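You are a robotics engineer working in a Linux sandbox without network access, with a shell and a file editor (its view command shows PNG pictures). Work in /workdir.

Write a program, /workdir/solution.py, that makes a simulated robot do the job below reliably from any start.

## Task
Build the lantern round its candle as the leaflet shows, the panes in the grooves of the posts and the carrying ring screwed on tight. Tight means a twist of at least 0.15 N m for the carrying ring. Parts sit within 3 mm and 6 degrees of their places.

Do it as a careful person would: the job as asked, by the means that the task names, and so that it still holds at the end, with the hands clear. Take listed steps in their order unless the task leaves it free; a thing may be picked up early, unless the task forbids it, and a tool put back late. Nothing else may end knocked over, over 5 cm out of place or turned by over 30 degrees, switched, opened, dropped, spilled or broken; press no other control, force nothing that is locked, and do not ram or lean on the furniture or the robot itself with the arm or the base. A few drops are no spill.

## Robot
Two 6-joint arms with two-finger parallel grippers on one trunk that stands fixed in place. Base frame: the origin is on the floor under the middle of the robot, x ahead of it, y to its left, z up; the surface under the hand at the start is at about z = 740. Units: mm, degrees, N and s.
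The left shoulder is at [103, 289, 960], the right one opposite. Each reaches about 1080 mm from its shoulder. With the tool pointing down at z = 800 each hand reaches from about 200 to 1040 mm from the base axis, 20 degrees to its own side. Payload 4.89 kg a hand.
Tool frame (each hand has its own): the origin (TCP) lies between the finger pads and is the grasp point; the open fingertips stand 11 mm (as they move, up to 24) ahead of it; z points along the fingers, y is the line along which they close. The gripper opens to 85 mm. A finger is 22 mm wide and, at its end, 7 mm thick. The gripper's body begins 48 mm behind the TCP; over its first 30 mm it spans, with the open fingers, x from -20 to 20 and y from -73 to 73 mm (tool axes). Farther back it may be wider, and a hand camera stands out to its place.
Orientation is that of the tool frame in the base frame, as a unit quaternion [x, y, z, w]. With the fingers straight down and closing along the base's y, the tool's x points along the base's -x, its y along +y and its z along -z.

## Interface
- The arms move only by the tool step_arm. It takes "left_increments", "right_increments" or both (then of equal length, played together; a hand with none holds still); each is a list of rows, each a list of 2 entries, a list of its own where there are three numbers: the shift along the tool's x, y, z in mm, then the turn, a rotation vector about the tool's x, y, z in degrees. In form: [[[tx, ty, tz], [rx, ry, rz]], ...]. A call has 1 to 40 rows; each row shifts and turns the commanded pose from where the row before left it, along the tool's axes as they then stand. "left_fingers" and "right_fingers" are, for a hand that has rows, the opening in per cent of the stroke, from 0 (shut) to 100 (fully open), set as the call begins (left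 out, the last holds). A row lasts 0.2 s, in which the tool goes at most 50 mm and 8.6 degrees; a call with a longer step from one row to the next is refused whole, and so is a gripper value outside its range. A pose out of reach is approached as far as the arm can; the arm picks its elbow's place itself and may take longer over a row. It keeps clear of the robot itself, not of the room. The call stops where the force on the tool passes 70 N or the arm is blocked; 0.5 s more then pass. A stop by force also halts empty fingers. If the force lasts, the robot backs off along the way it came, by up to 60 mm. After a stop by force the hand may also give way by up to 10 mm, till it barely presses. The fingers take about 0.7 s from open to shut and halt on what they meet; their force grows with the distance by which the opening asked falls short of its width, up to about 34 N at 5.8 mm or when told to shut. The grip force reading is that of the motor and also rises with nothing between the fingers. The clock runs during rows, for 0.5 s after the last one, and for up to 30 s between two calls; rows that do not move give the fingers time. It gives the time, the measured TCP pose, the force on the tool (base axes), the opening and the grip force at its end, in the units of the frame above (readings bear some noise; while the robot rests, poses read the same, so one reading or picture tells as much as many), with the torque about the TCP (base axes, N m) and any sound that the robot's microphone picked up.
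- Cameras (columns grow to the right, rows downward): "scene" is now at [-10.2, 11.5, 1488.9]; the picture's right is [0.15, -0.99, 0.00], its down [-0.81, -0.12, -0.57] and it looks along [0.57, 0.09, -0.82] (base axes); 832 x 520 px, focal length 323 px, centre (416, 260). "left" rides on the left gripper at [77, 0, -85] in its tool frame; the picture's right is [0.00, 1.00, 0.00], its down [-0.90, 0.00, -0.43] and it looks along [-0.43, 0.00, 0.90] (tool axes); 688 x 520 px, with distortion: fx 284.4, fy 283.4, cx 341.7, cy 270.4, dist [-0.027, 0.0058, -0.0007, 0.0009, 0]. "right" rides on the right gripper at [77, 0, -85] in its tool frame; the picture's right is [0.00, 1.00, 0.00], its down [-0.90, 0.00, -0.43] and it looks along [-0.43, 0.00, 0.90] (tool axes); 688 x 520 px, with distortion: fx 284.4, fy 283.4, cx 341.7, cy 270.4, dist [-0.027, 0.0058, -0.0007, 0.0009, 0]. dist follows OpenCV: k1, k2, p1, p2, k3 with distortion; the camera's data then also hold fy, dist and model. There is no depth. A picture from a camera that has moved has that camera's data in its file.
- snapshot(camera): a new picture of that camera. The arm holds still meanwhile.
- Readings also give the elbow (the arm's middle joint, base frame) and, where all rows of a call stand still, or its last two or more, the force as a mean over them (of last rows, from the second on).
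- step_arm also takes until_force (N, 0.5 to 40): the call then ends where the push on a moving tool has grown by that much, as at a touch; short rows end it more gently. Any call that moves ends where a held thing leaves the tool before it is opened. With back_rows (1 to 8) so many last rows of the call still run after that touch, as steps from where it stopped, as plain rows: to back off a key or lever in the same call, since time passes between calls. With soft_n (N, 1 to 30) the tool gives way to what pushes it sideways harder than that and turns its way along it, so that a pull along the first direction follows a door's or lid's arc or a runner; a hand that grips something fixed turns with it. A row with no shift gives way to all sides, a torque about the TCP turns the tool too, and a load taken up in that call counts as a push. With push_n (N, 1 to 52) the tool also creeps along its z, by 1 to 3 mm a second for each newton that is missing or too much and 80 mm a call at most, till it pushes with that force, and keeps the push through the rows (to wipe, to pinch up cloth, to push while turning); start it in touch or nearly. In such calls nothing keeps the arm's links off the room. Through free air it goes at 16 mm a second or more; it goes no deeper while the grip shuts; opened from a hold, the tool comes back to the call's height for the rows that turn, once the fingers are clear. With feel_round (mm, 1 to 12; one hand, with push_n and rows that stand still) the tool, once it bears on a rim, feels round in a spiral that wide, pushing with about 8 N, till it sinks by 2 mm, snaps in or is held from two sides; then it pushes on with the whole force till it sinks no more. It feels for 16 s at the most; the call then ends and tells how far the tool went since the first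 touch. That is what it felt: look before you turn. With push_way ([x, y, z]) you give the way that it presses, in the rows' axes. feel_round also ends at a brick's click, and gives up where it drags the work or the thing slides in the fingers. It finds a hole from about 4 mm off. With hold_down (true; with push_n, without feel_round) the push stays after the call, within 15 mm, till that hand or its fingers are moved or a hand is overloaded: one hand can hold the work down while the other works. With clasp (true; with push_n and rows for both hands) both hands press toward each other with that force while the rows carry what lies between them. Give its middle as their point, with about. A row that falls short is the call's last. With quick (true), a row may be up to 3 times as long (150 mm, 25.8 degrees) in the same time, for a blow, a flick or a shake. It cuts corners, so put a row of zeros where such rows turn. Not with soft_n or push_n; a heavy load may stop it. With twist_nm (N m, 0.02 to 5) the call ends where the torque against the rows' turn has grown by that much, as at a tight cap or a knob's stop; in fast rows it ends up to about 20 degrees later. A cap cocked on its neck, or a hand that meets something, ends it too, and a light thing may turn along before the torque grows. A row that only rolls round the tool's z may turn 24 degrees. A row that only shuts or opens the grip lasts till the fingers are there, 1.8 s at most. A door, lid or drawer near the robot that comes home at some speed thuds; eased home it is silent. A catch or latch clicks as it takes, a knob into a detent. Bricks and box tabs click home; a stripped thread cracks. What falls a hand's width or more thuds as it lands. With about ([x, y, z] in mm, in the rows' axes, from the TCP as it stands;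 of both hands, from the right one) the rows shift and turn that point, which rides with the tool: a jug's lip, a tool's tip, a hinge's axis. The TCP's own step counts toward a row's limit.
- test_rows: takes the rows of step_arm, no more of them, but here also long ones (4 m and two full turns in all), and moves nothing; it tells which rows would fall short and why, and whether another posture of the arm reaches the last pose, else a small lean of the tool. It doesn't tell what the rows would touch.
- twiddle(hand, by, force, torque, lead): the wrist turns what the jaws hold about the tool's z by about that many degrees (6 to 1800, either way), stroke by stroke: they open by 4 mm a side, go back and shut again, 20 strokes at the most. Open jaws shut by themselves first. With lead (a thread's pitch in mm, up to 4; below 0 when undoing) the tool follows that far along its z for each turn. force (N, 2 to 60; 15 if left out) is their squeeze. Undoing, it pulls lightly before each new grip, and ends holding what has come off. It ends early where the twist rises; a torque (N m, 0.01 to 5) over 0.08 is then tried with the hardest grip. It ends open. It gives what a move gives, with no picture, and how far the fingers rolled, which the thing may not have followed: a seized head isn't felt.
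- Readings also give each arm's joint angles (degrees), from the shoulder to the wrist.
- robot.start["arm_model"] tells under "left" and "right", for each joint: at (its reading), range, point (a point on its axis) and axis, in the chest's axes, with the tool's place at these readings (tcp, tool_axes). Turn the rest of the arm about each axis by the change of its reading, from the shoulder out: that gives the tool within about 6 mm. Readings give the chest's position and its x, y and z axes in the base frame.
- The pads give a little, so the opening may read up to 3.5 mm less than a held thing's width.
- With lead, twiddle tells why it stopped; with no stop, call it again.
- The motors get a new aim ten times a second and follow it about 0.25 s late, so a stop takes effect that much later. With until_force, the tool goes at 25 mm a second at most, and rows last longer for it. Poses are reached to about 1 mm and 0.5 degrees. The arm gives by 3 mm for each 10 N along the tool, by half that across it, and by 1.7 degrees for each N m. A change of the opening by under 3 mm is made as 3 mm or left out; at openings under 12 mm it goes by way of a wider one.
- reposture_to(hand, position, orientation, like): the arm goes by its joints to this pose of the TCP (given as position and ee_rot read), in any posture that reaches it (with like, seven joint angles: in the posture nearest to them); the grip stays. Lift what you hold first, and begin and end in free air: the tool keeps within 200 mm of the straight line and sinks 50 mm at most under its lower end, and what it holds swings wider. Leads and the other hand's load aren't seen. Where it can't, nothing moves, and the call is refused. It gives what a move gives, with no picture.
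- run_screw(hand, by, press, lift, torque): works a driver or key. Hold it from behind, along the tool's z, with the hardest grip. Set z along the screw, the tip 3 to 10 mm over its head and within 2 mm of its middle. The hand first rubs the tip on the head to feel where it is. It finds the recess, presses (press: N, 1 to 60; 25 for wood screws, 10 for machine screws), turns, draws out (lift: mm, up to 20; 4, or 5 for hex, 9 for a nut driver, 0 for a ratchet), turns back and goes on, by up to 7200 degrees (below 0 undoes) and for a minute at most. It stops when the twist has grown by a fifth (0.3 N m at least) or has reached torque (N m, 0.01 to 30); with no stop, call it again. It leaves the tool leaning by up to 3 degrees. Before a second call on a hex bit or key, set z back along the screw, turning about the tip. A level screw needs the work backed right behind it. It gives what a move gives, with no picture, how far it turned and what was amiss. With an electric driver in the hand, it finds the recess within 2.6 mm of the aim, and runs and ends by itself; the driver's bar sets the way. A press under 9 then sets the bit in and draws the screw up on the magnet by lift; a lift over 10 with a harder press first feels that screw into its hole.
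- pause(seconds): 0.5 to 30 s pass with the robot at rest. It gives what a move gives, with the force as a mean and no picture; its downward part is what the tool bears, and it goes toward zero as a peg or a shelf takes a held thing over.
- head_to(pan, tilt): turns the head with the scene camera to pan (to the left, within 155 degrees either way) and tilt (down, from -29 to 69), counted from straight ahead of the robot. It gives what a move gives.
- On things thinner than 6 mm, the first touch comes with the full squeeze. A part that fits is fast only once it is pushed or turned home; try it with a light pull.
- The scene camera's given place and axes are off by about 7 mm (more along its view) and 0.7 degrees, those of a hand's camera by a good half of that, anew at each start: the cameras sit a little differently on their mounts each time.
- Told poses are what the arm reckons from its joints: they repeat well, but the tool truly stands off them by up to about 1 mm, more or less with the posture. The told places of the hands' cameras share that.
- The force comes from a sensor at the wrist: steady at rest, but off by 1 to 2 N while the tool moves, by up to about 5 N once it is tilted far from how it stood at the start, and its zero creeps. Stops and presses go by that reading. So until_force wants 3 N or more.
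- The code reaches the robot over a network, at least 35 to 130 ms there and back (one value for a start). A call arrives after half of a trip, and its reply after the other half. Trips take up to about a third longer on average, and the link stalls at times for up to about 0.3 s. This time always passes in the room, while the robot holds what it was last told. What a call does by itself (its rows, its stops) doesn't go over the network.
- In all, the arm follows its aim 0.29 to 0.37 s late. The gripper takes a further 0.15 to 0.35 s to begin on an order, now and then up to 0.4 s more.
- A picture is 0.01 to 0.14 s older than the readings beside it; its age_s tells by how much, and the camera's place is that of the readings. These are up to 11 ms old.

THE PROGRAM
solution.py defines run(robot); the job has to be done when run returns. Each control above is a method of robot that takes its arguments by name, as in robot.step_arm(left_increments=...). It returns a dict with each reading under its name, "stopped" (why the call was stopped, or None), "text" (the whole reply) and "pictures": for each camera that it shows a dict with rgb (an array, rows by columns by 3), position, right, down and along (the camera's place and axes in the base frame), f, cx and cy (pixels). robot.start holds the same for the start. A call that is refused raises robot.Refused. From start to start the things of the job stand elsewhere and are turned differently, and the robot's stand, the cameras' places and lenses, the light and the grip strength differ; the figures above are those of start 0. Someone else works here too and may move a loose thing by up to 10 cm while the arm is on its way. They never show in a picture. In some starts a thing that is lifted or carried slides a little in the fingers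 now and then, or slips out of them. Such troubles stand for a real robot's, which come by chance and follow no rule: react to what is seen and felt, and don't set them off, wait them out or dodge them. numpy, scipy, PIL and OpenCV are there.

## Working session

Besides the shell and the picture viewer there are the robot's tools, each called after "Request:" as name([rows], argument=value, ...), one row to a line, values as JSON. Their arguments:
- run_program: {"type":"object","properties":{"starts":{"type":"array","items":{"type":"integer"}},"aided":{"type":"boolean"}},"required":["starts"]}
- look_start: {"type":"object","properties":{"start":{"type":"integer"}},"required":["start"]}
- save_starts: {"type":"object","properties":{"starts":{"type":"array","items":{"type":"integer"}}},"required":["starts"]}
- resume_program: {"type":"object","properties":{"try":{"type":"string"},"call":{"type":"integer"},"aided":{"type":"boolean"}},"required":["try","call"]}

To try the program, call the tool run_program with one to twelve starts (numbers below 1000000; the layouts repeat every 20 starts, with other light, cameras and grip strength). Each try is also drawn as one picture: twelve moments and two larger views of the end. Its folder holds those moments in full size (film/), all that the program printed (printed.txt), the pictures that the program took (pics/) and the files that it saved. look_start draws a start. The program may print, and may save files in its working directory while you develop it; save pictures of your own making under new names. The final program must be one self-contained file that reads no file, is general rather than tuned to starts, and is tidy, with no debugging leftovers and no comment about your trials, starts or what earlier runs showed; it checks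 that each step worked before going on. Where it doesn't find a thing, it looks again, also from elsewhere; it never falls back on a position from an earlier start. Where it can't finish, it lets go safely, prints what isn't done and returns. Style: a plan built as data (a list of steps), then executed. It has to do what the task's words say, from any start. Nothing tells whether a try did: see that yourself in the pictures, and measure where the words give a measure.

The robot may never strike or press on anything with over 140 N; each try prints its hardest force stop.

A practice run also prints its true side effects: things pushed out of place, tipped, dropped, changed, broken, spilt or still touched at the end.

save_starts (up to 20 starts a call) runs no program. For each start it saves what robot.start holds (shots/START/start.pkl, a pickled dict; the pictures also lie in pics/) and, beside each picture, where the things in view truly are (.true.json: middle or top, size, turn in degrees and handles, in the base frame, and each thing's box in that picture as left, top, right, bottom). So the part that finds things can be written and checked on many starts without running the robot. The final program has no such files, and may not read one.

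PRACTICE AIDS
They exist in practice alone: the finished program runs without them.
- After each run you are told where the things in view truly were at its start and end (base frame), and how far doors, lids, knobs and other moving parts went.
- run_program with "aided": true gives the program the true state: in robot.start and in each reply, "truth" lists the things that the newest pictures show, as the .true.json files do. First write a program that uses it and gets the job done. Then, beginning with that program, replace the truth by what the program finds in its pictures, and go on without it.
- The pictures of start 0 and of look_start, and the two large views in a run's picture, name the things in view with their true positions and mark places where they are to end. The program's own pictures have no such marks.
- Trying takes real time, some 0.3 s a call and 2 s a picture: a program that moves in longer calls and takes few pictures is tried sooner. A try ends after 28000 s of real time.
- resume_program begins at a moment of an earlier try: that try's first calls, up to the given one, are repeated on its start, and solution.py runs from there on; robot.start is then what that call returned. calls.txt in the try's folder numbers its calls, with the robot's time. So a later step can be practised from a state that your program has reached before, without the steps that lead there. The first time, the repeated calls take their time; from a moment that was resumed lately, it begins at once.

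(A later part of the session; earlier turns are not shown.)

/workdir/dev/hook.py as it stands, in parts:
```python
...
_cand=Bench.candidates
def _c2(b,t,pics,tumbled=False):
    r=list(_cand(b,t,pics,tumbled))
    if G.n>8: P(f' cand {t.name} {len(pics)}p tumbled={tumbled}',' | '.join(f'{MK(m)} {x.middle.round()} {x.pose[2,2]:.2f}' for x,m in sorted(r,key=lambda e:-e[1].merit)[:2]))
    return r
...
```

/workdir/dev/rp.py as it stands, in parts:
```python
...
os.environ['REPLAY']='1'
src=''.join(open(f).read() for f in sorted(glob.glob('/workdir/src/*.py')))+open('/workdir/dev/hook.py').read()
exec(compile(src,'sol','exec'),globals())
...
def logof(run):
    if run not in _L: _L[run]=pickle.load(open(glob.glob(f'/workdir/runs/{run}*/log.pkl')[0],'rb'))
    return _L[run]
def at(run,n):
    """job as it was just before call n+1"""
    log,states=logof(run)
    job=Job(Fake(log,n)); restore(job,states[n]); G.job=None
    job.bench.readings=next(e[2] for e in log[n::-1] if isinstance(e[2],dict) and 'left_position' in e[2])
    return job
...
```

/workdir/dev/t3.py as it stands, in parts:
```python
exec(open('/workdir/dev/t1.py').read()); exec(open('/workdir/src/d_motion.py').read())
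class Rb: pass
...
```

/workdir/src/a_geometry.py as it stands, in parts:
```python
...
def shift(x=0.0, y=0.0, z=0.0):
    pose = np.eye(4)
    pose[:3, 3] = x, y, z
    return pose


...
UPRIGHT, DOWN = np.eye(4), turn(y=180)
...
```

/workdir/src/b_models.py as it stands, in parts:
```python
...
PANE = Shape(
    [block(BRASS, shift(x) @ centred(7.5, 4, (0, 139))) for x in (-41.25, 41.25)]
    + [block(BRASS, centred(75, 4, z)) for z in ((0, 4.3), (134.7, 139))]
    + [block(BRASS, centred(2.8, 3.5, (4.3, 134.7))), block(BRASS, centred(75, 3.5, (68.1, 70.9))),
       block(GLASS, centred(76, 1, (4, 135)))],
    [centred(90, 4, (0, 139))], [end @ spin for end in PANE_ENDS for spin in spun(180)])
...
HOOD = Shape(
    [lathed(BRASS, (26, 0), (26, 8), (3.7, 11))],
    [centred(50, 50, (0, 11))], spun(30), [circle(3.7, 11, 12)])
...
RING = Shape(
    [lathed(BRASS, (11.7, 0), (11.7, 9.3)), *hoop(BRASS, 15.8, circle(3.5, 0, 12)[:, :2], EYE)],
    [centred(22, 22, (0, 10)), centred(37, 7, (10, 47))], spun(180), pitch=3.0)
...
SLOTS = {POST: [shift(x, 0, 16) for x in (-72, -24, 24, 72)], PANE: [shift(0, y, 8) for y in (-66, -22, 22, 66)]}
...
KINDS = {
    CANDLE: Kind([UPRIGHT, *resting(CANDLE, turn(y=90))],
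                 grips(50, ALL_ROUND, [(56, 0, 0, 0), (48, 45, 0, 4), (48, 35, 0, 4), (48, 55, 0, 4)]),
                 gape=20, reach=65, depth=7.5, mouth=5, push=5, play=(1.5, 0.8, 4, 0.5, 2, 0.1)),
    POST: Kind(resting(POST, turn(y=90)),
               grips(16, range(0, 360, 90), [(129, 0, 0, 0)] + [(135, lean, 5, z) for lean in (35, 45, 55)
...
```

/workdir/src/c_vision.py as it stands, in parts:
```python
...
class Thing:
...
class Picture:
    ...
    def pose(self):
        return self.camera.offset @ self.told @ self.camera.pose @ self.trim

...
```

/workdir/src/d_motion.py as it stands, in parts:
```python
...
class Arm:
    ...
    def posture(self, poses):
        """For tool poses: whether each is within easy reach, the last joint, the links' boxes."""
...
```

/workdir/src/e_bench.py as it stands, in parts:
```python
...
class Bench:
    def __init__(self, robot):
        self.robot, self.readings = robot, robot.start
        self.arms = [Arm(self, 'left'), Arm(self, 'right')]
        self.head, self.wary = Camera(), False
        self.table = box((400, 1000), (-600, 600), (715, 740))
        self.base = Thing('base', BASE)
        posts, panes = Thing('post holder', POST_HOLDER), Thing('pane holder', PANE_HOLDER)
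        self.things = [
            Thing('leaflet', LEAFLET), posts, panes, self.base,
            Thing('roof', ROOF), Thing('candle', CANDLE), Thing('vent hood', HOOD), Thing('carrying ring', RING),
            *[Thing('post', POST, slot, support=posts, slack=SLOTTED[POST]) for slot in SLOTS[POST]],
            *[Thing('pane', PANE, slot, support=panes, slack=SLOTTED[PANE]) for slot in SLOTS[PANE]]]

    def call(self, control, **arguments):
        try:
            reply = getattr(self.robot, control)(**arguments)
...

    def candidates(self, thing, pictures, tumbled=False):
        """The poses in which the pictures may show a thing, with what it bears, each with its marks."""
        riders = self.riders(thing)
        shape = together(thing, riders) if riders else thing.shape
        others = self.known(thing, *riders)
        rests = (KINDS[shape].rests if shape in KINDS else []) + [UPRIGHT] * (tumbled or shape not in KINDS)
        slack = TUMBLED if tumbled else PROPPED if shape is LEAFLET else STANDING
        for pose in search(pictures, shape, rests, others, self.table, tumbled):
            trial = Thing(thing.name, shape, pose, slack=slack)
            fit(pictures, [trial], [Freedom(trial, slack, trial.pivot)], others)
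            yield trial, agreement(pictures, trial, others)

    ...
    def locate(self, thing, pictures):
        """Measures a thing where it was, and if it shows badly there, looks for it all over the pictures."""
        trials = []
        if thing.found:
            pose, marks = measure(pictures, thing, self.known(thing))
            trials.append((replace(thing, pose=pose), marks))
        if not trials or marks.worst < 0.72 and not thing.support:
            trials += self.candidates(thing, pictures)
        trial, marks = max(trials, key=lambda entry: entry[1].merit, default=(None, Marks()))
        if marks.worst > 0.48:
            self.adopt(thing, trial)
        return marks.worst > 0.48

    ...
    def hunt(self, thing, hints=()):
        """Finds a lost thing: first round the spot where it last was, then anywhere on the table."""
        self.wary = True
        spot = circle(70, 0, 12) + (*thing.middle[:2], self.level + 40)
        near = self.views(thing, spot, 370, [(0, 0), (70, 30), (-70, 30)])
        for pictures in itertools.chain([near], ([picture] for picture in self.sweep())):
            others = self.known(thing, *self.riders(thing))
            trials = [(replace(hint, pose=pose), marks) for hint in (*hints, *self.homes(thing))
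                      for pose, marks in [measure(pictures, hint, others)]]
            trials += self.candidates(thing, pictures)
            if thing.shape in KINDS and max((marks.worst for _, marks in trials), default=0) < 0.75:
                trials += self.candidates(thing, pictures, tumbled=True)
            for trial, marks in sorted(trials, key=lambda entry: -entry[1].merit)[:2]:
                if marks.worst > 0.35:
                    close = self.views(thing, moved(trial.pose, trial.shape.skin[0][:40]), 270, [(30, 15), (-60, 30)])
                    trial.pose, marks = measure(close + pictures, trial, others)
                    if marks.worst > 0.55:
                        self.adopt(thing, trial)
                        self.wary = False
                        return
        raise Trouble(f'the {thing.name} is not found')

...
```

```bash
cd /workdir; cat > dev/ed.py <<'E'
A,B,C,D,E_,F=['/workdir/src/'+n for n in ('a_geometry.py','b_models.py','c_vision.py','d_motion.py','e_bench.py','f_job.py')]
H='/workdir/dev/hook.py'
def sub(path, old, new):
    s=open(path).read(); assert s.count(old)==1,(path,old[:60],s.count(old)); open(path,'w').write(s.replace(old,new))
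def between(path, a, b, new):
    s=open(path).read(); i=s.index(a); j=s.index(b,i) if b else len(s); open(path,'w').write(s[:i]+new+s[j:])
E
python3 - <<'E'
exec(open('/workdir/dev/ed.py').read())
sub(E_,"def candidates(self, thing, pictures, tumbled=False):","def candidates(self, thing, pictures, rests, tumbled=False):")
sub(E_,"        rests = (KINDS[shape].rests if shape in KINDS else []) + [UPRIGHT] * (tumbled or shape not in KINDS)\n","")
sub(E_,"""            trials += self.candidates(thing, pictures)
        trial, marks""","""            trials += self.candidates(thing, pictures, [shift(*-thing.pose[:2, 3], -self.level) @ thing.pose])
        trial, marks""")
sub(E_,"""            trials += self.candidates(thing, pictures)
            if""","""            trials += self.candidates(thing, pictures, rests)
            if""")
sub(E_,"self.candidates(thing, pictures, tumbled=True)","self.candidates(thing, pictures, [*rests, UPRIGHT], tumbled=True)")
sub(E_,"        self.wary = True\n","        self.wary, rests = True, KINDS[thing.shape].rests if thing.shape in KINDS else [UPRIGHT]\n")
sub(E_,"Thing('carrying ring', RING),","\n            Thing('carrying ring', RING, KINDS[RING].rests[0]),")
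sub(E_,"Thing('vent hood', HOOD), \n","Thing('vent hood', HOOD),\n")
sub(E_,"for slot in SLOTS[PANE]]]\n","for slot in SLOTS[PANE]]]\n        for thing in self.things:\n            thing.pose = shift(z=self.level) @ thing.pose\n")
sub(H,"def _c2(b,t,pics,tumbled=False):\n    r=list(_cand(b,t,pics,tumbled))","def _c2(b,t,pics,rests,tumbled=False):\n    r=list(_cand(b,t,pics,rests,tumbled))")
E
dev/build.sh; python3 tmp/q.py 2>&1 | cut -c1-150 | grep -v "^\[" | tail -9
```

```text
1736 solution.py
leaflet True [ 871.9 -345.5  739.2    0.3    0.4   -7.2]
post holder True [443.7 230.4 740.   -0.    0.   78.7]
pane holder True [682.8 254.6 740.   -0.    0.  -17.5]
base True [586.2 -11.2 740.   -0.    0.    0.1]
roof True [ 565.1 -243.3  740.     0.     0.    19.7]
candle True [ 520.1 -445.8  740.    -0.    -0.    -5.2]
vent hood True [420.8  47.2 740.   -0.    0.    4.6]
carrying ring True [ 438.5 -112.2  753.4   43.9 -115.5  -92.5]
8.200018405914307
```

Request:
run_program(starts=[0,3,4,6,7,8,9,10,11,12,13,14], aided=true)

```text
start 0: the program ran to its end; ended at 642 s after 270 calls; force stops 0; side effects: none; picture: runs/025_start0/film.png
truly, at the start (base frame, mm): battery candle middle [310.0, 84.0, 784.0], turned -82.0 degrees; corner post middle [399.0, 474.0, 838.0], turned -68.0 degrees; corner post middle [417.0, 430.0, 838.0], turned -68.0 degrees; corner post middle [435.0, 385.0, 838.0], turned -68.0 degrees; corner post middle [453.0, 341.0, 838.0], turned -68.0 degrees; framed pane middle [604.0, 425.0, 818.0], turned 16.0 degrees; framed pane middle [614.0, 388.0, 818.0], turned 16.0 degrees; framed pane middle [628.0, 340.0, 818.0], turned 16.0 degrees; framed pane middle [638.0, 304.0, 818.0], turned 16.0 degrees; lantern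 roof middle [396.0, -238.0, 778.0], turned 132.0 degrees; vent hood middle [541.0, -181.0, 745.0], turned -30.0 degrees; carrying ring middle [522.0, -19.0, 748.0], turned 136.0 degrees; pane holder middle [621.0, 364.0, 752.0], turned -74.0 degrees; post holder middle [426.0, 408.0, 754.0], turned -68.0 degrees; leaflet middle [760.0, -153.0, 873.0], turned -96.0 degrees; lantern base middle [490.0, 100.0, 757.0], turned -90.0 degrees
truly, at the end (base frame, mm): battery candle middle [490.0, 100.0, 811.0], turned -63.0 degrees; corner post middle [440.0, 150.0, 836.0], turned -91.0 degrees; corner post middle [540.0, 150.0, 836.0], turned 0.0 degrees; corner post middle [440.0, 50.0, 836.0], turned 1.0 degrees; corner post middle [540.0, 50.0, 836.0], turned -1.0 degrees; framed pane middle [491.0, 150.0, 836.0], turned 0.0 degrees; framed pane middle [439.0, 100.0, 836.0], turned 90.0 degrees; framed pane middle [541.0, 100.0, 836.0], turned 90.0 degrees; framed pane middle [490.0, 50.0, 836.0], turned 0.0 degrees; lantern roof middle [490.0, 100.0, 945.0], turned 90.0 degrees; vent hood middle [491.0, 100.0, 970.0], turned -27.0 degrees; carrying ring middle [522.0, -19.0, 748.0], turned 136.0 degrees; lantern base middle [490.0, 100.0, 757.0], turned -90.0 degrees; post holder middle [426.0, 408.0, 754.0], turned -68.0 degrees; pane holder middle [621.0, 364.0, 752.0], turned -74.0 degrees; leaflet middle [760.0, -153.0, 873.0], turned -96.0 degrees
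[217   487] !! sight: Trouble the roof is not where it was seen
set the roof on the posts: the roof is not where it was seen
[229   539] ## hunted roof 1.00/0.65/0.48 [ 415.2 -189.3  779.2] z.z=1.00 in None true [414.0, -189.0, 778.0] tilt 0 d=[ 1.2 -0.3  1.2]
[270   641] !! stand_up: Trouble the carrying ring cannot be reached where it lies
screw the carrying ring on tight: the carrying ring cannot be reached where it lies
[270   641] end; placed 11 real 923 cpu 144

start 3: the program ran to its end; ended at 803 s after 360 calls; force stops 0; side effects: none; picture: runs/025_start3/film.png
truly, at the start (base frame, mm): battery candle middle [703.0, -157.0, 784.0], turned -94.0 degrees; corner post middle [457.0, 228.0, 838.0], turned -77.0 degrees; corner post middle [468.0, 182.0, 838.0], turned -77.0 degrees; corner post middle [479.0, 135.0, 838.0], turned -77.0 degrees; corner post middle [490.0, 88.0, 838.0], turned -77.0 degrees; framed pane middle [628.0, 234.0, 818.0], turned -8.0 degrees; framed pane middle [623.0, 196.0, 818.0], turned -8.0 degrees; framed pane middle [616.0, 147.0, 818.0], turned -8.0 degrees; framed pane middle [611.0, 109.0, 818.0], turned -8.0 degrees; lantern roof middle [564.0, -493.0, 778.0], turned 30.0 degrees; vent hood middle [421.0, -127.0, 745.0], turned 133.0 degrees; carrying ring middle [456.0, -302.0, 748.0], turned 54.0 degrees; pane holder middle [620.0, 172.0, 752.0], turned -98.0 degrees; post holder middle [473.0, 158.0, 754.0], turned -77.0 degrees; lantern base middle [590.0, -100.0, 757.0], turned -90.0 degrees; leaflet middle [897.0, -408.0, 873.0], turned -99.0 degrees
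truly, at the end (base frame, mm): battery candle middle [590.0, -101.0, 811.0], turned -101.0 degrees; corner post middle [540.0, -50.0, 836.0], turned -91.0 degrees; corner post middle [640.0, -51.0, 836.0], turned -1.0 degrees; corner post middle [540.0, -150.0, 836.0], turned -1.0 degrees; corner post middle [640.0, -151.0, 836.0], turned -1.0 degrees; framed pane middle [590.0, -50.0, 836.0], turned -1.0 degrees; framed pane middle [540.0, -100.0, 836.0], turned -91.0 degrees; framed pane middle [640.0, -100.0, 836.0], turned -91.0 degrees; framed pane middle [590.0, -150.0, 836.0], turned -1.0 degrees; lantern roof middle [590.0, -100.0, 945.0], turned -1.0 degrees; vent hood middle [590.0, -100.0, 970.0], turned 131.0 degrees; carrying ring middle [590.0, -100.0, 1001.0], turned -56.0 degrees
[360   803] end; placed 12 real 1166 cpu 131

start 4: the program ran to its end; ended at 1131 s after 432 calls; force stops 0; side effects: none; picture: runs/025_start4/film.png
truly, at the start (base frame, mm): battery candle middle [432.0, -359.0, 784.0], turned -48.0 degrees; corner post middle [403.0, 303.0, 838.0], turned -76.0 degrees; corner post middle [415.0, 256.0, 838.0], turned -76.0 degrees; corner post middle [427.0, 210.0, 838.0], turned -76.0 degrees; corner post middle [439.0, 163.0, 838.0], turned -76.0 degrees; framed pane middle [605.0, 395.0, 818.0], turned -14.0 degrees; framed pane middle [595.0, 358.0, 818.0], turned -14.0 degrees; framed pane middle [583.0, 309.0, 818.0], turned -14.0 degrees; framed pane middle [574.0, 272.0, 818.0], turned -14.0 degrees; lantern roof middle [609.0, -184.0, 778.0], turned 170.0 degrees; vent hood middle [443.0, -232.0, 745.0], turned 56.0 degrees; carrying ring middle [368.0, -39.0, 748.0], turned 39.0 degrees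; pane holder middle [589.0, 333.0, 752.0], turned -104.0 degrees; post holder middle [421.0, 233.0, 754.0], turned -76.0 degrees; leaflet middle [833.0, -190.0, 873.0], turned -94.0 degrees; lantern base middle [540.0, 50.0, 757.0], turned -90.0 degrees
truly, at the end (base frame, mm): battery candle middle [540.0, 50.0, 811.0], turned -56.0 degrees; corner post middle [490.0, 100.0, 836.0], turned -91.0 degrees; corner post middle [590.0, 99.0, 836.0], turned -1.0 degrees; corner post middle [490.0, 0.0, 836.0], turned -1.0 degrees; corner post middle [590.0, -1.0, 836.0], turned -1.0 degrees; framed pane middle [541.0, 100.0, 836.0], turned -1.0 degrees; framed pane middle [490.0, 51.0, 836.0], turned -91.0 degrees; framed pane middle [590.0, 50.0, 836.0], turned -91.0 degrees; framed pane middle [540.0, 0.0, 836.0], turned -1.0 degrees; lantern roof middle [540.0, 50.0, 945.0], turned 179.0 degrees; vent hood middle [540.0, 49.0, 970.0], turned 39.0 degrees; carrying ring middle [540.0, 50.0, 1001.0], turned -107.0 degrees; pane holder middle [589.0, 333.0, 752.0], turned -104.0 degrees; post holder middle [421.0, 233.0, 754.0], turned -76.0 degrees; lantern base middle [540.0, 50.0, 757.0], turned -90.0 degrees
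[345   816] !! do: Trouble the carrying ring is not seen in its place
screw the carrying ring on tight: the carrying ring is not seen in its place
[432  1131] !! hunt: Trouble the carrying ring is not found
screw the carrying ring on tight: the carrying ring is not found
[432  1131] end; placed 11 real 1555 cpu 281

start 6: the program ran to its end; ended at 922 s after 396 calls; force stops 0; side effects: none; picture: runs/025_start6/film.png
truly, at the start (base frame, mm): battery candle middle [391.0, -201.0, 784.0], turned -21.0 degrees; corner post middle [403.0, 219.0, 838.0], turned -91.0 degrees; corner post middle [402.0, 171.0, 838.0], turned -91.0 degrees; corner post middle [401.0, 123.0, 838.0], turned -91.0 degrees; corner post middle [400.0, 75.0, 838.0], turned -91.0 degrees; framed pane middle [593.0, 269.0, 818.0], turned 22.0 degrees; framed pane middle [608.0, 234.0, 818.0], turned 22.0 degrees; framed pane middle [627.0, 188.0, 818.0], turned 22.0 degrees; framed pane middle [642.0, 152.0, 818.0], turned 22.0 degrees; lantern roof middle [572.0, -286.0, 778.0], turned -172.0 degrees; vent hood middle [375.0, -428.0, 745.0], turned -127.0 degrees; carrying ring middle [416.0, -291.0, 748.0], turned 9.0 degrees; pane holder middle [618.0, 211.0, 752.0], turned -68.0 degrees; post holder middle [401.0, 147.0, 754.0], turned -91.0 degrees; leaflet middle [809.0, -263.0, 873.0], turned -101.0 degrees; lantern base middle [490.0, -50.0, 757.0], turned -90.0 degrees
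truly, at the end (base frame, mm): battery candle middle [490.0, -51.0, 811.0], turned -17.0 degrees; corner post middle [440.0, 0.0, 836.0], turned -91.0 degrees; corner post middle [540.0, -1.0, 836.0], turned -1.0 degrees; corner post middle [440.0, -100.0, 836.0], turned -1.0 degrees; corner post middle [540.0, -101.0, 836.0], turned -1.0 degrees; framed pane middle [490.0, 0.0, 836.0], turned -1.0 degrees; framed pane middle [440.0, -50.0, 836.0], turned 89.0 degrees; framed pane middle [540.0, -51.0, 836.0], turned 89.0 degrees; framed pane middle [489.0, -100.0, 836.0], turned -1.0 degrees; lantern roof middle [490.0, -50.0, 945.0], turned 179.0 degrees; vent hood middle [490.0, -50.0, 970.0], turned -127.0 degrees; carrying ring middle [490.0, -50.0, 1001.0], turned 115.0 degrees
[302   701] !! follow: Trouble the carrying ring slipped out of the fingers
screw the carrying ring on tight: the carrying ring slipped out of the fingers
[314   730] ## hunted carrying ring 0.97/0.77/0.50 [ 465.7 -169.7  749.3] z.z=-0.22 in None true [467.0, -170.0, 748.0] tilt 102 d=[-1.3  0.3  1.3]
[396   922] end; placed 12 real 1326 cpu 151

start 7: the program ran to its end; ended at 816 s after 352 calls; force stops 0; side effects: none; picture: runs/025_start7/film.png
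truly, at the start (base frame, mm): battery candle middle [522.0, -438.0, 784.0], turned 114.0 degrees; corner post middle [458.0, 314.0, 838.0], turned -100.0 degrees; corner post middle [449.0, 267.0, 838.0], turned -100.0 degrees; corner post middle [441.0, 220.0, 838.0], turned -100.0 degrees; corner post middle [432.0, 173.0, 838.0], turned -100.0 degrees; framed pane middle [707.0, 330.0, 818.0], turned -17.0 degrees; framed pane middle [696.0, 294.0, 818.0], turned -17.0 degrees; framed pane middle [681.0, 246.0, 818.0], turned -17.0 degrees; framed pane middle [670.0, 209.0, 818.0], turned -17.0 degrees; lantern roof middle [567.0, -234.0, 778.0], turned -160.0 degrees; vent hood middle [422.0, 58.0, 745.0], turned -59.0 degrees; carrying ring middle [424.0, -84.0, 748.0], turned -138.0 degrees; post holder middle [445.0, 244.0, 754.0], turned -100.0 degrees; pane holder middle [688.0, 270.0, 752.0], turned -107.0 degrees; lantern base middle [590.0, 0.0, 757.0], turned -90.0 degrees
truly, at the end (base frame, mm): battery candle middle [590.0, -1.0, 811.0], turned 122.0 degrees; corner post middle [540.0, 50.0, 836.0], turned -91.0 degrees; corner post middle [640.0, 49.0, 836.0], turned 180.0 degrees; corner post middle [540.0, -50.0, 836.0], turned 179.0 degrees; corner post middle [640.0, -51.0, 836.0], turned 179.0 degrees; framed pane middle [591.0, 50.0, 836.0], turned -1.0 degrees; framed pane middle [540.0, 1.0, 836.0], turned -91.0 degrees; framed pane middle [640.0, 0.0, 836.0], turned -91.0 degrees; framed pane middle [590.0, -50.0, 836.0], turned -1.0 degrees; lantern roof middle [590.0, 0.0, 945.0], turned 179.0 degrees; vent hood middle [589.0, -1.0, 970.0], turned -60.0 degrees; carrying ring middle [590.0, 0.0, 1001.0], turned -61.0 degrees
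[352   816] end; placed 12 real 1175 cpu 140

start 8: the program ran to its end; ended at 718 s after 306 calls; force stops 0; side effects: lantern ring is still touched; picture: runs/025_start8/film.png
truly, at the start (base frame, mm): battery candle middle [481.0, -201.0, 784.0], turned -94.0 degrees; corner post middle [533.0, 380.0, 838.0], turned -97.0 degrees; corner post middle [528.0, 332.0, 838.0], turned -97.0 degrees; corner post middle [522.0, 284.0, 838.0], turned -97.0 degrees; corner post middle [517.0, 237.0, 838.0], turned -97.0 degrees; framed pane middle [678.0, 296.0, 818.0], turned 38.0 degrees; framed pane middle [701.0, 266.0, 818.0], turned 38.0 degrees; framed pane middle [732.0, 226.0, 818.0], turned 38.0 degrees; framed pane middle [755.0, 196.0, 818.0], turned 38.0 degrees; lantern roof middle [672.0, -209.0, 778.0], turned 28.0 degrees; vent hood middle [485.0, 38.0, 745.0], turned -136.0 degrees; carrying ring middle [522.0, -53.0, 748.0], turned -167.0 degrees; pane holder middle [716.0, 246.0, 752.0], turned -52.0 degrees; post holder middle [525.0, 308.0, 754.0], turned -97.0 degrees; lantern base middle [640.0, 50.0, 757.0], turned -90.0 degrees
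truly, at the end (base frame, mm): battery candle middle [641.0, 50.0, 811.0], turned -93.0 degrees; corner post middle [590.0, 99.0, 837.0], turned -90.0 degrees; corner post middle [690.0, 99.0, 836.0], turned 180.0 degrees; corner post middle [591.0, 0.0, 837.0], turned 179.0 degrees; corner post middle [690.0, -1.0, 836.0], turned -180.0 degrees; framed pane middle [641.0, 99.0, 836.0], turned 0.0 degrees; framed pane middle [590.0, 49.0, 836.0], turned 90.0 degrees; framed pane middle [690.0, 49.0, 836.0], turned 90.0 degrees; framed pane middle [641.0, -1.0, 836.0], turned 0.0 degrees; lantern roof middle [641.0, 50.0, 945.0], turned 0.0 degrees; vent hood middle [640.0, 49.0, 970.0], turned -137.0 degrees; carrying ring middle [518.0, 2.0, 794.0], turned 88.0 degrees; lantern base middle [640.0, 50.0, 757.0], turned -90.0 degrees; post holder middle [525.0, 308.0, 754.0], turned -97.0 degrees; pane holder middle [716.0, 246.0, 752.0], turned -52.0 degrees; leaflet middle [945.0, -199.0, 873.0], turned -100.0 degrees
[306   718] !! travel: Trouble the left arm finds no clear way
screw the carrying ring on tight: the left arm finds no clear way
[306   718] !! travel: Trouble the left arm finds no clear way
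screw the carrying ring on tight: the left arm finds no clear way
[306   718] !! travel: Trouble the left arm finds no clear way
screw the carrying ring on tight: the left arm finds no clear way
[306   718] !! travel: Trouble the left arm finds no clear way
screw the carrying ring on tight: the left arm finds no clear way
[306   718] !! travel: Trouble the left arm finds no clear way
screw the carrying ring on tight: the left arm finds no clear way
[306   718] !! travel: Trouble the left arm finds no clear way
screw the carrying ring on tight: the left arm finds no clear way
[306   718] end; placed 11 real 1023 cpu 170

start 9: the program ran to its end; ended at 217 s after 86 calls; force stops 0; side effects: none; picture: runs/025_start9/film.png
truly, at the start (base frame, mm): battery candle middle [342.0, -4.0, 784.0], turned 149.0 degrees; corner post middle [347.0, 331.0, 838.0], turned -101.0 degrees; corner post middle [338.0, 284.0, 838.0], turned -101.0 degrees; corner post middle [329.0, 237.0, 838.0], turned -101.0 degrees; corner post middle [319.0, 190.0, 838.0], turned -101.0 degrees; framed pane middle [482.0, 342.0, 818.0], turned 13.0 degrees; framed pane middle [490.0, 305.0, 818.0], turned 13.0 degrees; framed pane middle [501.0, 256.0, 818.0], turned 13.0 degrees; framed pane middle [510.0, 219.0, 818.0], turned 13.0 degrees; lantern roof middle [501.0, -349.0, 778.0], turned 137.0 degrees; vent hood middle [601.0, -172.0, 745.0], turned -13.0 degrees; carrying ring middle [463.0, -203.0, 748.0], turned 28.0 degrees; leaflet middle [795.0, -207.0, 873.0], turned -102.0 degrees; pane holder middle [496.0, 280.0, 752.0], turned -77.0 degrees; lantern base middle [490.0, 0.0, 757.0], turned -90.0 degrees; post holder middle [333.0, 261.0, 754.0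], turned -101.0 degrees
truly, at the end (base frame, mm): battery candle middle [491.0, 0.0, 811.0], turned 150.0 degrees; corner post middle [347.0, 331.0, 838.0], turned -101.0 degrees; corner post middle [338.0, 284.0, 838.0], turned -101.0 degrees; corner post middle [329.0, 237.0, 838.0], turned -101.0 degrees; corner post middle [658.0, 84.0, 748.0], turned 177.0 degrees; framed pane middle [482.0, 342.0, 818.0], turned 13.0 degrees; framed pane middle [490.0, 305.0, 818.0], turned 13.0 degrees; framed pane middle [501.0, 256.0, 818.0], turned 13.0 degrees; framed pane middle [510.0, 219.0, 818.0], turned 13.0 degrees; lantern roof middle [501.0, -349.0, 778.0], turned 137.0 degrees; vent hood middle [601.0, -172.0, 745.0], turned -13.0 degrees; carrying ring middle [463.0, -203.0, 748.0], turned 28.0 degrees; leaflet middle [795.0, -207.0, 873.0], turned -102.0 degrees; lantern base middle [490.0, 0.0, 757.0], turned -90.0 degrees; pane holder middle [496.0, 280.0, 752.0], turned -77.0 degrees
[ 66   162] !! follow: Trouble the post slipped out of the fingers
stand the far right post in its socket: the post slipped out of the fingers
[ 79   192] ## hunted post 0.93/0.95/0.88 [658.6  86.6 748.9] z.z=0.00 in None true [658.0, 84.0, 748.0] tilt 90 d=[0.6 2.6 0.9]
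[ 82   207] !! follow: Trouble the left arm fell short of its aim
stand the far right post in its socket: the left arm fell short of its aim
[ 83   210] !! follow: Trouble the left arm fell short of its aim
stand the far right post in its socket: the left arm fell short of its aim
[ 84   212] !! follow: Trouble the left arm fell short of its aim
stand the far right post in its socket: the left arm fell short of its aim
[ 85   215] !! follow: Trouble the left arm fell short of its aim
stand the far right post in its socket: the left arm fell short of its aim
[ 86   217] !! follow: Trouble the left arm fell short of its aim
stand the far right post in its socket: the left arm fell short of its aim
[ 86   217] end; placed 1 real 319 cpu 56

start 10: the program ran to its end; ended at 1200 s after 454 calls; force stops 0; side effects: none; picture: runs/025_start10/film.png
truly, at the start (base frame, mm): battery candle middle [338.0, -487.0, 784.0], turned -93.0 degrees; corner post middle [433.0, 304.0, 838.0], turned -110.0 degrees; corner post middle [417.0, 259.0, 838.0], turned -110.0 degrees; corner post middle [400.0, 214.0, 838.0], turned -110.0 degrees; corner post middle [384.0, 169.0, 838.0], turned -110.0 degrees; framed pane middle [668.0, 226.0, 818.0], turned -16.0 degrees; framed pane middle [657.0, 189.0, 818.0], turned -16.0 degrees; framed pane middle [643.0, 142.0, 818.0], turned -16.0 degrees; framed pane middle [632.0, 105.0, 818.0], turned -16.0 degrees; lantern roof middle [399.0, -244.0, 778.0], turned -86.0 degrees; vent hood middle [466.0, -464.0, 745.0], turned -23.0 degrees; carrying ring middle [327.0, 75.0, 748.0], turned 105.0 degrees; pane holder middle [650.0, 165.0, 752.0], turned -106.0 degrees; leaflet middle [793.0, -356.0,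 873.0], turned -110.0 degrees; lantern base middle [490.0, -50.0, 757.0], turned -90.0 degrees; post holder middle [409.0, 236.0, 754.0], turned -110.0 degrees
truly, at the end (base frame, mm): battery candle middle [478.0, -67.0, 811.0], turned -75.0 degrees; corner post middle [417.0, -30.0, 837.0], turned -76.0 degrees; corner post middle [519.0, -6.0, 837.0], turned -166.0 degrees; corner post middle [442.0, -133.0, 837.0], turned -167.0 degrees; corner post middle [545.0, -109.0, 837.0], turned -166.0 degrees; framed pane middle [466.0, -18.0, 836.0], turned 13.0 degrees; framed pane middle [429.0, -80.0, 836.0], turned -77.0 degrees; framed pane middle [531.0, -56.0, 836.0], turned -76.0 degrees; framed pane middle [490.0, -122.0, 836.0], turned 13.0 degrees; lantern roof middle [495.0, -87.0, 953.0], turned -76.0 degrees; vent hood middle [495.0, -83.0, 977.0], turned 3.0 degrees; carrying ring middle [493.0, -79.0, 1008.0], turned -100.0 degrees; pane holder middle [650.0, 165.0, 752.0], turned -106.0 degrees; post holder middle [409.0, 236.0, 754.0], turned -110.0 degrees; lantern base middle [477.0, -67.0, 757.0], turned -77.0 degrees
[113   257] !! do: Trouble the post is not seen in its place
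stand the near right post in its socket: the post is not seen in its place
[126   310] ## hunted post 0.95/0.69/0.54 [440.9 -99.5 836.3] z.z=1.00 in base true [440.0, -100.0, 836.0] tilt 0 d=[0.9 0.5 0.3]
[317   750] !! travel: Trouble the left arm finds no clear way
screw the carrying ring on tight: the left arm finds no clear way
[371   881] !! do: Trouble the carrying ring is not seen in its place
screw the carrying ring on tight: the carrying ring is not seen in its place
[372   888] !! follow: Trouble the left arm fell short of its aim
screw the carrying ring on tight: the left arm fell short of its aim
[454  1200] !! hunt: Trouble the carrying ring is not found
screw the carrying ring on tight: the carrying ring is not found
[454  1200] end; placed 11 real 1671 cpu 328

start 11: the program ran to its end; ended at 43 s after 18 calls; force stops 0; side effects: none; picture: runs/025_start11/film.png
truly, at the start (base frame, mm): battery candle middle [393.0, -53.0, 784.0], turned 96.0 degrees; corner post middle [407.0, 262.0, 838.0], turned -91.0 degrees; corner post middle [406.0, 214.0, 838.0], turned -91.0 degrees; corner post middle [406.0, 167.0, 838.0], turned -91.0 degrees; corner post middle [405.0, 119.0, 838.0], turned -91.0 degrees; framed pane middle [558.0, 242.0, 818.0], turned -1.0 degrees; framed pane middle [558.0, 204.0, 818.0], turned -1.0 degrees; framed pane middle [557.0, 154.0, 818.0], turned -1.0 degrees; framed pane middle [557.0, 116.0, 818.0], turned -1.0 degrees; lantern roof middle [520.0, -162.0, 778.0], turned -101.0 degrees; vent hood middle [478.0, -334.0, 745.0], turned -159.0 degrees; carrying ring middle [381.0, -305.0, 748.0], turned -73.0 degrees; pane holder middle [558.0, 179.0, 752.0], turned -91.0 degrees; leaflet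 middle [812.0, -182.0, 873.0], turned -99.0 degrees; lantern base middle [540.0, 0.0, 757.0], turned -90.0 degrees; post holder middle [406.0, 190.0, 754.0], turned -91.0 degrees
truly, at the end (base frame, mm): battery candle middle [393.0, -53.0, 784.0], turned 96.0 degrees; corner post middle [407.0, 262.0, 838.0], turned -91.0 degrees; corner post middle [406.0, 214.0, 838.0], turned -91.0 degrees; corner post middle [406.0, 167.0, 838.0], turned -91.0 degrees; corner post middle [405.0, 119.0, 838.0], turned -91.0 degrees; framed pane middle [558.0, 242.0, 818.0], turned -1.0 degrees; framed pane middle [558.0, 204.0, 818.0], turned -1.0 degrees; framed pane middle [557.0, 154.0, 818.0], turned -1.0 degrees; framed pane middle [557.0, 116.0, 818.0], turned -1.0 degrees; lantern roof middle [520.0, -162.0, 778.0], turned -101.0 degrees; vent hood middle [478.0, -334.0, 745.0], turned -159.0 degrees; carrying ring middle [381.0, -305.0, 748.0], turned -73.0 degrees; lantern base middle [540.0, 0.0, 757.0], turned -90.0 degrees; pane holder middle [558.0, 179.0, 752.0], turned -91.0 degrees; post holder middle [406.0, 190.0, 754.0], turned -91.0 degrees; leaflet middle [812.0, -182.0, 873.0], turned -99.0 degrees
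[ 18    43] !! calibrate: Trouble the views of the base from the left hand disagree
Traceback (most recent call last):
  File "solution.py", line 1725, in run
    try: (globals().get('dev_run') or _run)(Rec(robot))
         ~~~~~~~~~~~~~~~~~~~~~~~~~~~~~~~~~~^^^^^^^^^^^^
  File "solution.py", line 1604, in run
    job.bench.survey()
    ~~~~~~~~~~~~~~~~^^
  File "solution.py", line 1662, in g
    try: r=f(*a,**k)
           ~^^^^^^^^
  File "solution.py", line 1265, in survey
    places, overviews = zip(*[self.calibrate(arm) for arm in self.arms])
                              ~~~~~~~~~~~~~~^^^^^
  File "solution.py", line 1662, in g
    try: r=f(*a,**k)
           ~^^^^^^^^
  File "solution.py", line 1249, in calibrate
    raise Trouble(f'the views of the base from the {arm.name} hand disagree')
<run_path>.Trouble: the views of the base from the left hand disagree
[ 18    43] end; placed 0 real 69 cpu 15

start 12: the program ran to its end; ended at 610 s after 261 calls; force stops 0; side effects: none; picture: runs/025_start12/film.png
truly, at the start (base frame, mm): battery candle middle [363.0, 42.0, 784.0], turned 119.0 degrees; corner post middle [347.0, 286.0, 838.0], turned -89.0 degrees; corner post middle [348.0, 238.0, 838.0], turned -89.0 degrees; corner post middle [349.0, 190.0, 838.0], turned -89.0 degrees; corner post middle [349.0, 142.0, 838.0], turned -89.0 degrees; framed pane middle [558.0, 247.0, 818.0], turned 25.0 degrees; framed pane middle [574.0, 212.0, 818.0], turned 25.0 degrees; framed pane middle [595.0, 167.0, 818.0], turned 25.0 degrees; framed pane middle [611.0, 132.0, 818.0], turned 25.0 degrees; lantern roof middle [463.0, -473.0, 778.0], turned 62.0 degrees; vent hood middle [425.0, -170.0, 745.0], turned -76.0 degrees; carrying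 ring middle [333.0, -136.0, 748.0], turned -32.0 degrees; leaflet middle [742.0, -320.0, 873.0], turned -107.0 degrees; pane holder middle [584.0, 189.0, 752.0], turned -65.0 degrees; lantern base middle [490.0, -50.0, 757.0], turned -90.0 degrees; post holder middle [348.0, 214.0, 754.0], turned -89.0 degrees
truly, at the end (base frame, mm): battery candle middle [490.0, -50.0, 811.0], turned 113.0 degrees; corner post middle [440.0, 0.0, 836.0], turned -90.0 degrees; corner post middle [540.0, 0.0, 836.0], turned -1.0 degrees; corner post middle [440.0, -100.0, 836.0], turned -1.0 degrees; corner post middle [540.0, -100.0, 836.0], turned 0.0 degrees; framed pane middle [491.0, 0.0, 836.0], turned 0.0 degrees; framed pane middle [440.0, -49.0, 836.0], turned 91.0 degrees; framed pane middle [540.0, -49.0, 836.0], turned 91.0 degrees; framed pane middle [491.0, -100.0, 836.0], turned 0.0 degrees; lantern roof middle [490.0, -49.0, 945.0], turned 90.0 degrees; vent hood middle [425.0, -170.0, 745.0], turned -76.0 degrees; carrying ring middle [333.0, -136.0, 748.0], turned -32.0 degrees; lantern base middle [490.0, -50.0, 757.0], turned -90.0 degrees; post holder middle [348.0, 214.0, 754.0], turned -89.0 degrees; pane holder middle [584.0, 189.0, 752.0], turned -65.0 degrees; leaflet middle [742.0, -320.0, 873.0], turned -107.0 degrees
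[252   593] !! follow: Trouble the right arm fell short of its aim
put the vent hood over the stud: the right arm fell short of its aim
[253   596] !! follow: Trouble the right arm fell short of its aim
put the vent hood over the stud: the right arm fell short of its aim
[256   600] !! follow: Trouble the right arm fell short of its aim
put the vent hood over the stud: the right arm fell short of its aim
[257   603] !! follow: Trouble the right arm fell short of its aim
put the vent hood over the stud: the right arm fell short of its aim
[260   608] !! follow: Trouble the right arm fell short of its aim
put the vent hood over the stud: the right arm fell short of its aim
[261   610] !! follow: Trouble the right arm fell short of its aim
put the vent hood over the stud: the right arm fell short of its aim
[261   610] end; placed 10 real 838 cpu 112

start 13: the program ran to its end; ended at 1116 s after 444 calls; force stops 0; side effects: none; picture: runs/025_start13/film.png
truly, at the start (base frame, mm): battery candle middle [379.0, 60.0, 784.0], turned 56.0 degrees; corner post middle [401.0, 403.0, 838.0], turned -98.0 degrees; corner post middle [394.0, 355.0, 838.0], turned -98.0 degrees; corner post middle [388.0, 308.0, 838.0], turned -98.0 degrees; corner post middle [381.0, 260.0, 838.0], turned -98.0 degrees; framed pane middle [617.0, 365.0, 818.0], turned 34.0 degrees; framed pane middle [638.0, 333.0, 818.0], turned 34.0 degrees; framed pane middle [665.0, 292.0, 818.0], turned 34.0 degrees; framed pane middle [686.0, 260.0, 818.0], turned 34.0 degrees; lantern roof middle [508.0, -294.0, 778.0], turned 18.0 degrees; vent hood middle [369.0, -44.0, 745.0], turned -137.0 degrees; carrying ring middle [552.0, -33.0, 748.0], turned 78.0 degrees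; pane holder middle [651.0, 312.0, 752.0], turned -56.0 degrees; lantern base middle [540.0, 100.0, 757.0], turned -90.0 degrees; post holder middle [391.0, 331.0, 754.0], turned -98.0 degrees; leaflet middle [854.0, -188.0, 873.0], turned -102.0 degrees
truly, at the end (base frame, mm): battery candle middle [540.0, 100.0, 811.0], turned 64.0 degrees; corner post middle [490.0, 150.0, 836.0], turned -91.0 degrees; corner post middle [590.0, 150.0, 836.0], turned 179.0 degrees; corner post middle [490.0, 50.0, 836.0], turned 179.0 degrees; corner post middle [590.0, 50.0, 836.0], turned 178.0 degrees; framed pane middle [541.0, 150.0, 836.0], turned -1.0 degrees; framed pane middle [490.0, 101.0, 836.0], turned 89.0 degrees; framed pane middle [590.0, 100.0, 836.0], turned 89.0 degrees; framed pane middle [540.0, 50.0, 836.0], turned -1.0 degrees; lantern roof middle [540.0, 100.0, 945.0], turned -1.0 degrees; vent hood middle [541.0, 100.0, 970.0], turned -149.0 degrees; carrying ring middle [540.0, 100.0, 1001.0], turned -101.0 degrees; pane holder middle [651.0, 313.0, 752.0], turned -57.0 degrees; post holder middle [391.0, 331.0, 754.0], turned -98.0 degrees; lantern base middle [540.0, 100.0, 757.0], turned -90.0 degrees
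[347   773] !! do: Trouble the carrying ring is not seen in its place
screw the carrying ring on tight: the carrying ring is not seen in its place
[444  1116] !! hunt: Trouble the carrying ring is not found
screw the carrying ring on tight: the carrying ring is not found
[444  1116] end; placed 11 real 1492 cpu 272

start 14: the program ran to its end; ended at 658 s after 281 calls; force stops 0; side effects: none; picture: runs/025_start14/film.png
truly, at the start (base frame, mm): battery candle middle [576.0, -80.0, 784.0], turned -49.0 degrees; corner post middle [356.0, 298.0, 838.0], turned -90.0 degrees; corner post middle [356.0, 250.0, 838.0], turned -90.0 degrees; corner post middle [357.0, 202.0, 838.0], turned -90.0 degrees; corner post middle [357.0, 154.0, 838.0], turned -90.0 degrees; framed pane middle [572.0, 384.0, 818.0], turned -1.0 degrees; framed pane middle [571.0, 346.0, 818.0], turned -1.0 degrees; framed pane middle [570.0, 296.0, 818.0], turned -1.0 degrees; framed pane middle [569.0, 258.0, 818.0], turned -1.0 degrees; lantern roof middle [524.0, -209.0, 778.0], turned 101.0 degrees; vent hood middle [355.0, -247.0, 745.0], turned -144.0 degrees; carrying ring middle [457.0, -380.0, 748.0], turned -99.0 degrees; pane holder middle [570.0, 321.0, 752.0], turned -91.0 degrees; leaflet middle [789.0, -183.0, 873.0], turned -106.0 degrees; lantern base middle [540.0, 50.0, 757.0], turned -90.0 degrees; post holder middle [357.0, 226.0, 754.0], turned -90.0 degrees
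truly, at the end (base frame, mm): battery candle middle [540.0, 50.0, 811.0], turned -52.0 degrees; corner post middle [590.0, 100.0, 836.0], turned -1.0 degrees; corner post middle [490.0, 0.0, 836.0], turned 0.0 degrees; corner post middle [590.0, 0.0, 836.0], turned 0.0 degrees; framed pane middle [589.0, 49.0, 836.0], turned -90.0 degrees; framed pane middle [539.0, -1.0, 836.0], turned 0.0 degrees; lantern roof middle [540.0, 50.0, 945.0], turned 90.0 degrees; vent hood middle [540.0, 49.0, 970.0], turned -159.0 degrees; carrying ring middle [457.0, -380.0, 748.0], turned -99.0 degrees; leaflet middle [789.0, -183.0, 873.0], turned -106.0 degrees
[266   634] !! follow: Trouble the left arm fell short of its aim
screw the carrying ring on tight: the left arm fell short of its aim
[269   639] !! follow: Trouble the left arm fell short of its aim
screw the carrying ring on tight: the left arm fell short of its aim
[272   644] !! follow: Trouble the left arm fell short of its aim
screw the carrying ring on tight: the left arm fell short of its aim
[275   649] !! follow: Trouble the left arm fell short of its aim
screw the carrying ring on tight: the left arm fell short of its aim
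[278   654] !! follow: Trouble the left arm fell short of its aim
screw the carrying ring on tight: the left arm fell short of its aim
[281   658] !! follow: Trouble the left arm fell short of its aim
screw the carrying ring on tight: the left arm fell short of its aim
[281   658] end; placed 11 real 896 cpu 135
```

```bash
cd /workdir; cat > tmp/q.py <<'E'
exec(open('/workdir/dev/rp.py').read())
for run,n,k in (('025_start9',82,0),('025_start12',252,1),('025_start14',266,0),('025_start10',372,0)):
    log,st=logof(run); print('---',run)
    for m in (n-2,n-1,n):
        if log[m][0]!='step_arm': continue
        j=at(run,m); a=j.bench.arms[k]; r=log[m][2]
        e,roll,_=a.posture(a.pose)
        print(m,r['stopped'],a.pose[:3,3],'z',a.pose[:3,2].round(2).tolist(),'x',a.pose[:3,0].round(2).tolist(),e,round(roll),r[a.name+'_joint angles'])
    print(log[n][2]['text'][:330])
E
python3 tmp/q.py; sed -n '/31[0-9] /,$p' runs/025_start10/dev.txt | cut -c1-170 | head -50
```

```text
--- 025_start9
80 None [ 399.   519.3 1119.8] z [-0.0, 0.0, -1.0] x [-1.0, 0.0, 0.0] True 39 [-38.5, -22.7, 0.0, 111.4, 88.7, 90.0, -38.6]
81 None [ 399.   519.3 1119.9] z [-0.0, 0.0, -1.0] x [-1.0, 0.0, 0.0] True 39 [-38.5, -22.6, 0.0, 111.4, 88.7, 90.1, -38.5]
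82 None [669.  -26.7 975. ] z [0.04, 0.8, -0.6] x [-0.02, 0.6, 0.8] False 38 [38.0, 73.0, 0.0, 2.9, 38.6, 131.0, -37.7]
time_s: 207.1
left_position: [670.0, -26.4, 973.9]
left_ee_rot: [0.633, 0.632, 0.333, -0.299]
left_wrist_force: [0.4, -0.3, 0.3]
left_moment: [0.11, -0.05, 0.17]
left_opening: 34.3
left_grip_force: 0.2
left_joint angles: [38.0, 73.0, 0.0, 2.9, 38.6, 131.0, -37.7]
left_elbow: [376.0, 163.9, 1083.8]
left hand out of reach, approac
--- 025_start12
250 None [ 400.4 -161.9  971.1] z [-0.0, 0.0, -1.0] x [-0.38, -0.92, -0.0] True -49 [18.7, -6.5, 0.0, 122.0, 115.5, 89.8, -48.8]
252 None [ 430.2 -167.3  829.8] z [0.05, 0.12, -0.99] x [-0.37, -0.92, -0.13] True -54 [13.5, 9.6, 0.0, 134.3, 148.1, 84.1, -54.5]
time_s: 593.4
left_position: [432.0, 71.4, 1028.4]
left_ee_rot: [0.497, 0.779, -0.206, 0.322]
left_wrist_force: [-0.4, 1.8, -2.1]
left_moment: [-0.33, -0.12, -0.04]
left_opening: 85.1
left_grip_force: 0.0
left_joint angles: [10.8, -9.8, 0.0, 135.6, 155.9, 55.0, -44.6]
left_elbow: [-12.0, 426.9, 1378.9]
right_position: [430.4, -1
--- 025_start14
264 None [ 413.7 -347.9  970.3] z [0.71, -0.11, -0.7] x [-0.69, 0.11, -0.72] True -47 [66.0, 46.3, 0.0, 68.4, 144.0, 126.9, 46.8]
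266 None [ 416.  -348.1  963.9] z [0.71, -0.12, -0.7] x [-0.69, 0.11, -0.72] True -47 [65.9, 46.8, 0.0, 68.6, 144.8, 126.8, 46.6]
time_s: 634.1
left_position: [415.9, -348.1, 963.3]
left_ee_rot: [0.075, 0.918, -0.031, 0.388]
left_wrist_force: [-2.5, -0.9, -0.7]
left_moment: [0.12, -0.4, 0.15]
left_opening: 54.0
left_grip_force: 0.1
left_joint angles: [65.9, 46.8, 0.0, 68.6, 144.8, 126.8, 46.6]
left_elbow: [180.0, 134.0, 1250.9]
left hand out of reach, appr
--- 025_start10
372 None [ 388.6  518.  1120. ] z [0.0, 0.0, -1.0] x [-1.0, -0.02, -0.0] True 39 [-39.6, -24.6, 0.0, 112.5, 88.1, 89.9, -38.5]
time_s: 887.6
left_position: [389.0, 517.5, 1119.0]
left_ee_rot: [-0.01, 1.0, 0.0, 0.002]
left_wrist_force: [0.2, 0.4, -0.1]
left_moment: [-0.05, 0.02, -0.04]
left_opening: 85.3
left_grip_force: 0.0
left_joint angles: [-39.6, -24.6, 0.0, 112.5, 88.1, 89.9, -38.5]
left_elbow: [-72.0, 302.1, 1346.0]
right_position: [418.7, -200.4,
[311   738] sight 1.00/0.80/0.61 [361.6  16.9 765.4] tilt 0.0 true [361.0, 16.0, 765.0] tilt 0 d=[0.6 0.9 0.4]
[313   741] sight 0.99/0.84/0.64 [361.5  16.8 765.4] tilt 0.0 true [361.0, 16.0, 765.0] tilt 0 d=[0.5 0.8 0.4]
[317   750] held 6.8 F 41.1 [-0.1  0.   0.8  0.  -0.2  0. ]
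[317   750] !! travel: Trouble the left arm finds no clear way
[317   750] == screw the carrying ring on tight
[322   767] in hand seen [ 0.8 -1.  -0.1  0.1 -0.1  0. ] used [ 0.3 -0.4 -0.1] ag 0.94/0.84/0.56 true [492.0, -50.0, 1024.0] tilt 0 d=[-0.3 -0.2  0.4]
[326   774] feel free z 1021.4 left 1.7 F [0.  0.2 0.1]
[327   775] feel touch z 1020.5 left 5.2 F [0.2 0.2 1. ]
[330   785] twist 0.02 roll -30 z 1020.5 o 47.6
[334   795] twist 0.03 roll -30 z 1020.6 o 48.1
[338   808] twist 0.02 roll -30 z 1020.5 o 48.4
[342   820] twist 0.03 roll -30 z 1020.9 o 48.9
[346   831] twist 0.04 roll -30 z 1020.5 o 48.4
[350   843] twist 0.04 roll -31 z 1020.9 o 47.6
[354   855] twist 0.03 roll -31 z 1020.5 o 48.1
[356   860] STOP stopped in row 12 (left hand): the torque grew by the amount asked; the commanded pose is now the measured one
[358   864] twist 0.03 roll -118 z 1020.4 o 48.1
[360   867] twist -0.04 roll -115 z 1020.5 o 6.5
[361   868] twist -0.07 roll -112 z 1020.5 o 6.5
[362   870] twist -0.06 roll -109 z 1020.5 o 6.5
[363   871] twist -0.10 roll -106 z 1020.5 o 6.5
[364   873] twist -0.19 roll -103 z 1020.4 o 6.5
[365   874] twist -0.17 roll -100 z 1020.4 o 6.8
[366   876] twist -0.18 roll -97 z 1020.4 o 6.8
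[367   878] twist -0.28 roll -94 z 1020.4 o 6.8
[371   881] check False 0.72/0.43/0.20 free 0.91/0.64/0.39 true [490.0, -50.0, 1001.0] tilt 0 d=[ 0.7 -0.1 -0.1]
[371   881] !! do: Trouble the carrying ring is not seen in its place
[371   881] hunt carrying ring from [ 490.7  -50.1 1000.9]
[372   888] !! follow: Trouble the left arm fell short of its aim
[372   888] hunt carrying ring from [ 490.7  -50.1 1000.9]
[379   898]  cand carrying ring 3p tumbled=False 0.00/0.00/0.00 [ 760. -465.  749.] -0.22 | 0.00/0.00/0.00 [ 746. -479.  749.] -0.22
[379   898]  cand carrying ring 3p tumbled=True 0.60/0.56/0.30 [ 678. -412.  795.] 0.47 | 0.54/0.49/0.25 [ 678. -415.  793.] 0.49
[389   941]  cand carrying ring 1p tumbled=False 0.93/0.55/0.41 [ 708. -136.  765.] 1.00 | 0.90/0.51/0.32 [ 729. -135.  749.] -0.22
[389   941]  cand carrying ring 1p tumbled=True 0.91/0.66/0.43 [ 685. -128.  792.] 0.96 | 0.93/0.65/0.41 [ 698. -130.  778.] 0.99
[399   976]  cand carrying ring 1p tumbled=False 0.99/0.64/0.44 [708. 159. 765.] 1.00 | 1.00/0.45/0.29 [716. 180. 749.] -0.22
[399   976]  cand carrying ring 1p tumbled=True 0.85/0.60/0.37 [684. 137. 789.] 0.90 | 0.00/0.00/0.00 [604.  25. 766.] 0.85
[410  1018]  cand carrying ring 1p tumbled=False 1.00/0.27/0.08 [ 668. -395.  765.] 1.00 | 1.00/0.22/0.07 [ 672. -401.  749.] -0.22
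[410  1018]  cand carrying ring 1p tumbled=True 0.91/0.31/0.18 [ 672. -369.  785.] 0.71 | 0.91/0.25/0.13 [ 647. -329.  808.] 0.39
[413  1035]  cand carrying ring 1p tumbled=False 0.00/0.00/0.00 [ 723. -422.  765.] 1.00 | 0.00/0.00/0.00 [ 723. -423.  765.] 1.00
[413  1035]  cand carrying ring 1p tumbled=True 0.58/0.58/0.34 [ 671. -428.  808.] 0.71 | 0.00/0.00/0.00 [ 716. -424.  764.] 0.72
[420  1064]  cand carrying ring 1p tumbled=False 0.00/0.00/0.00 [ 856. -430.  749.] -0.22 | 0.00/0.00/0.00 [ 841. -418.  765.] 1.00
[420  1064]  cand carrying ring 1p tumbled=True 0.00/0.00/0.00 [ 795. -321.  846.] 0.76 | 0.00/0.00/0.00 [ 871. -527.  766.] -0.70
[422  1080]  cand carrying ring 1p tumbled=False 0.32/0.42/0.41 [648. 195. 765.] 1.00 | 0.00/0.00/0.00 [535. -84. 765.] 1.00
[422  1080]  cand carrying ring 1p tumbled=True 0.65/0.64/0.34 [426. -23. 789.] 0.57 | 0.35/0.66/0.57 [623. 164. 792.] 0.65
[435  1129]  cand carrying ring 1p tumbled=False 0.00/0.00/0.00 [ 696. -427.  765.] 1.00 | 0.00/0.00/0.00 [ 844. -263.  765.] 1.00
[435  1129]  cand carrying ring 1p tumbled=True 0.50/0.37/0.21 [ 683. -424.  820.] 0.99 | 0.42/0.48/0.24 [ 686. -421.  826.] 0.96
[446  1169]  cand carrying ring 1p tumbled=False 0.38/0.51/0.42 [649. 240. 765.] 1.00 | 0.37/0.48/0.44 [688. 229. 765.] 1.00
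[446  1169]  cand carrying ring 1p tumbled=True 0.37/0.30/0.27 [650. 244. 797.] 0.95 | 0.34/0.32/0.28 [652. 243. 796.] 0.74
[454  1200] !! hunt: Trouble the carrying ring is not found
[454  1200] end; placed 11 real 1671 cpu 328
```

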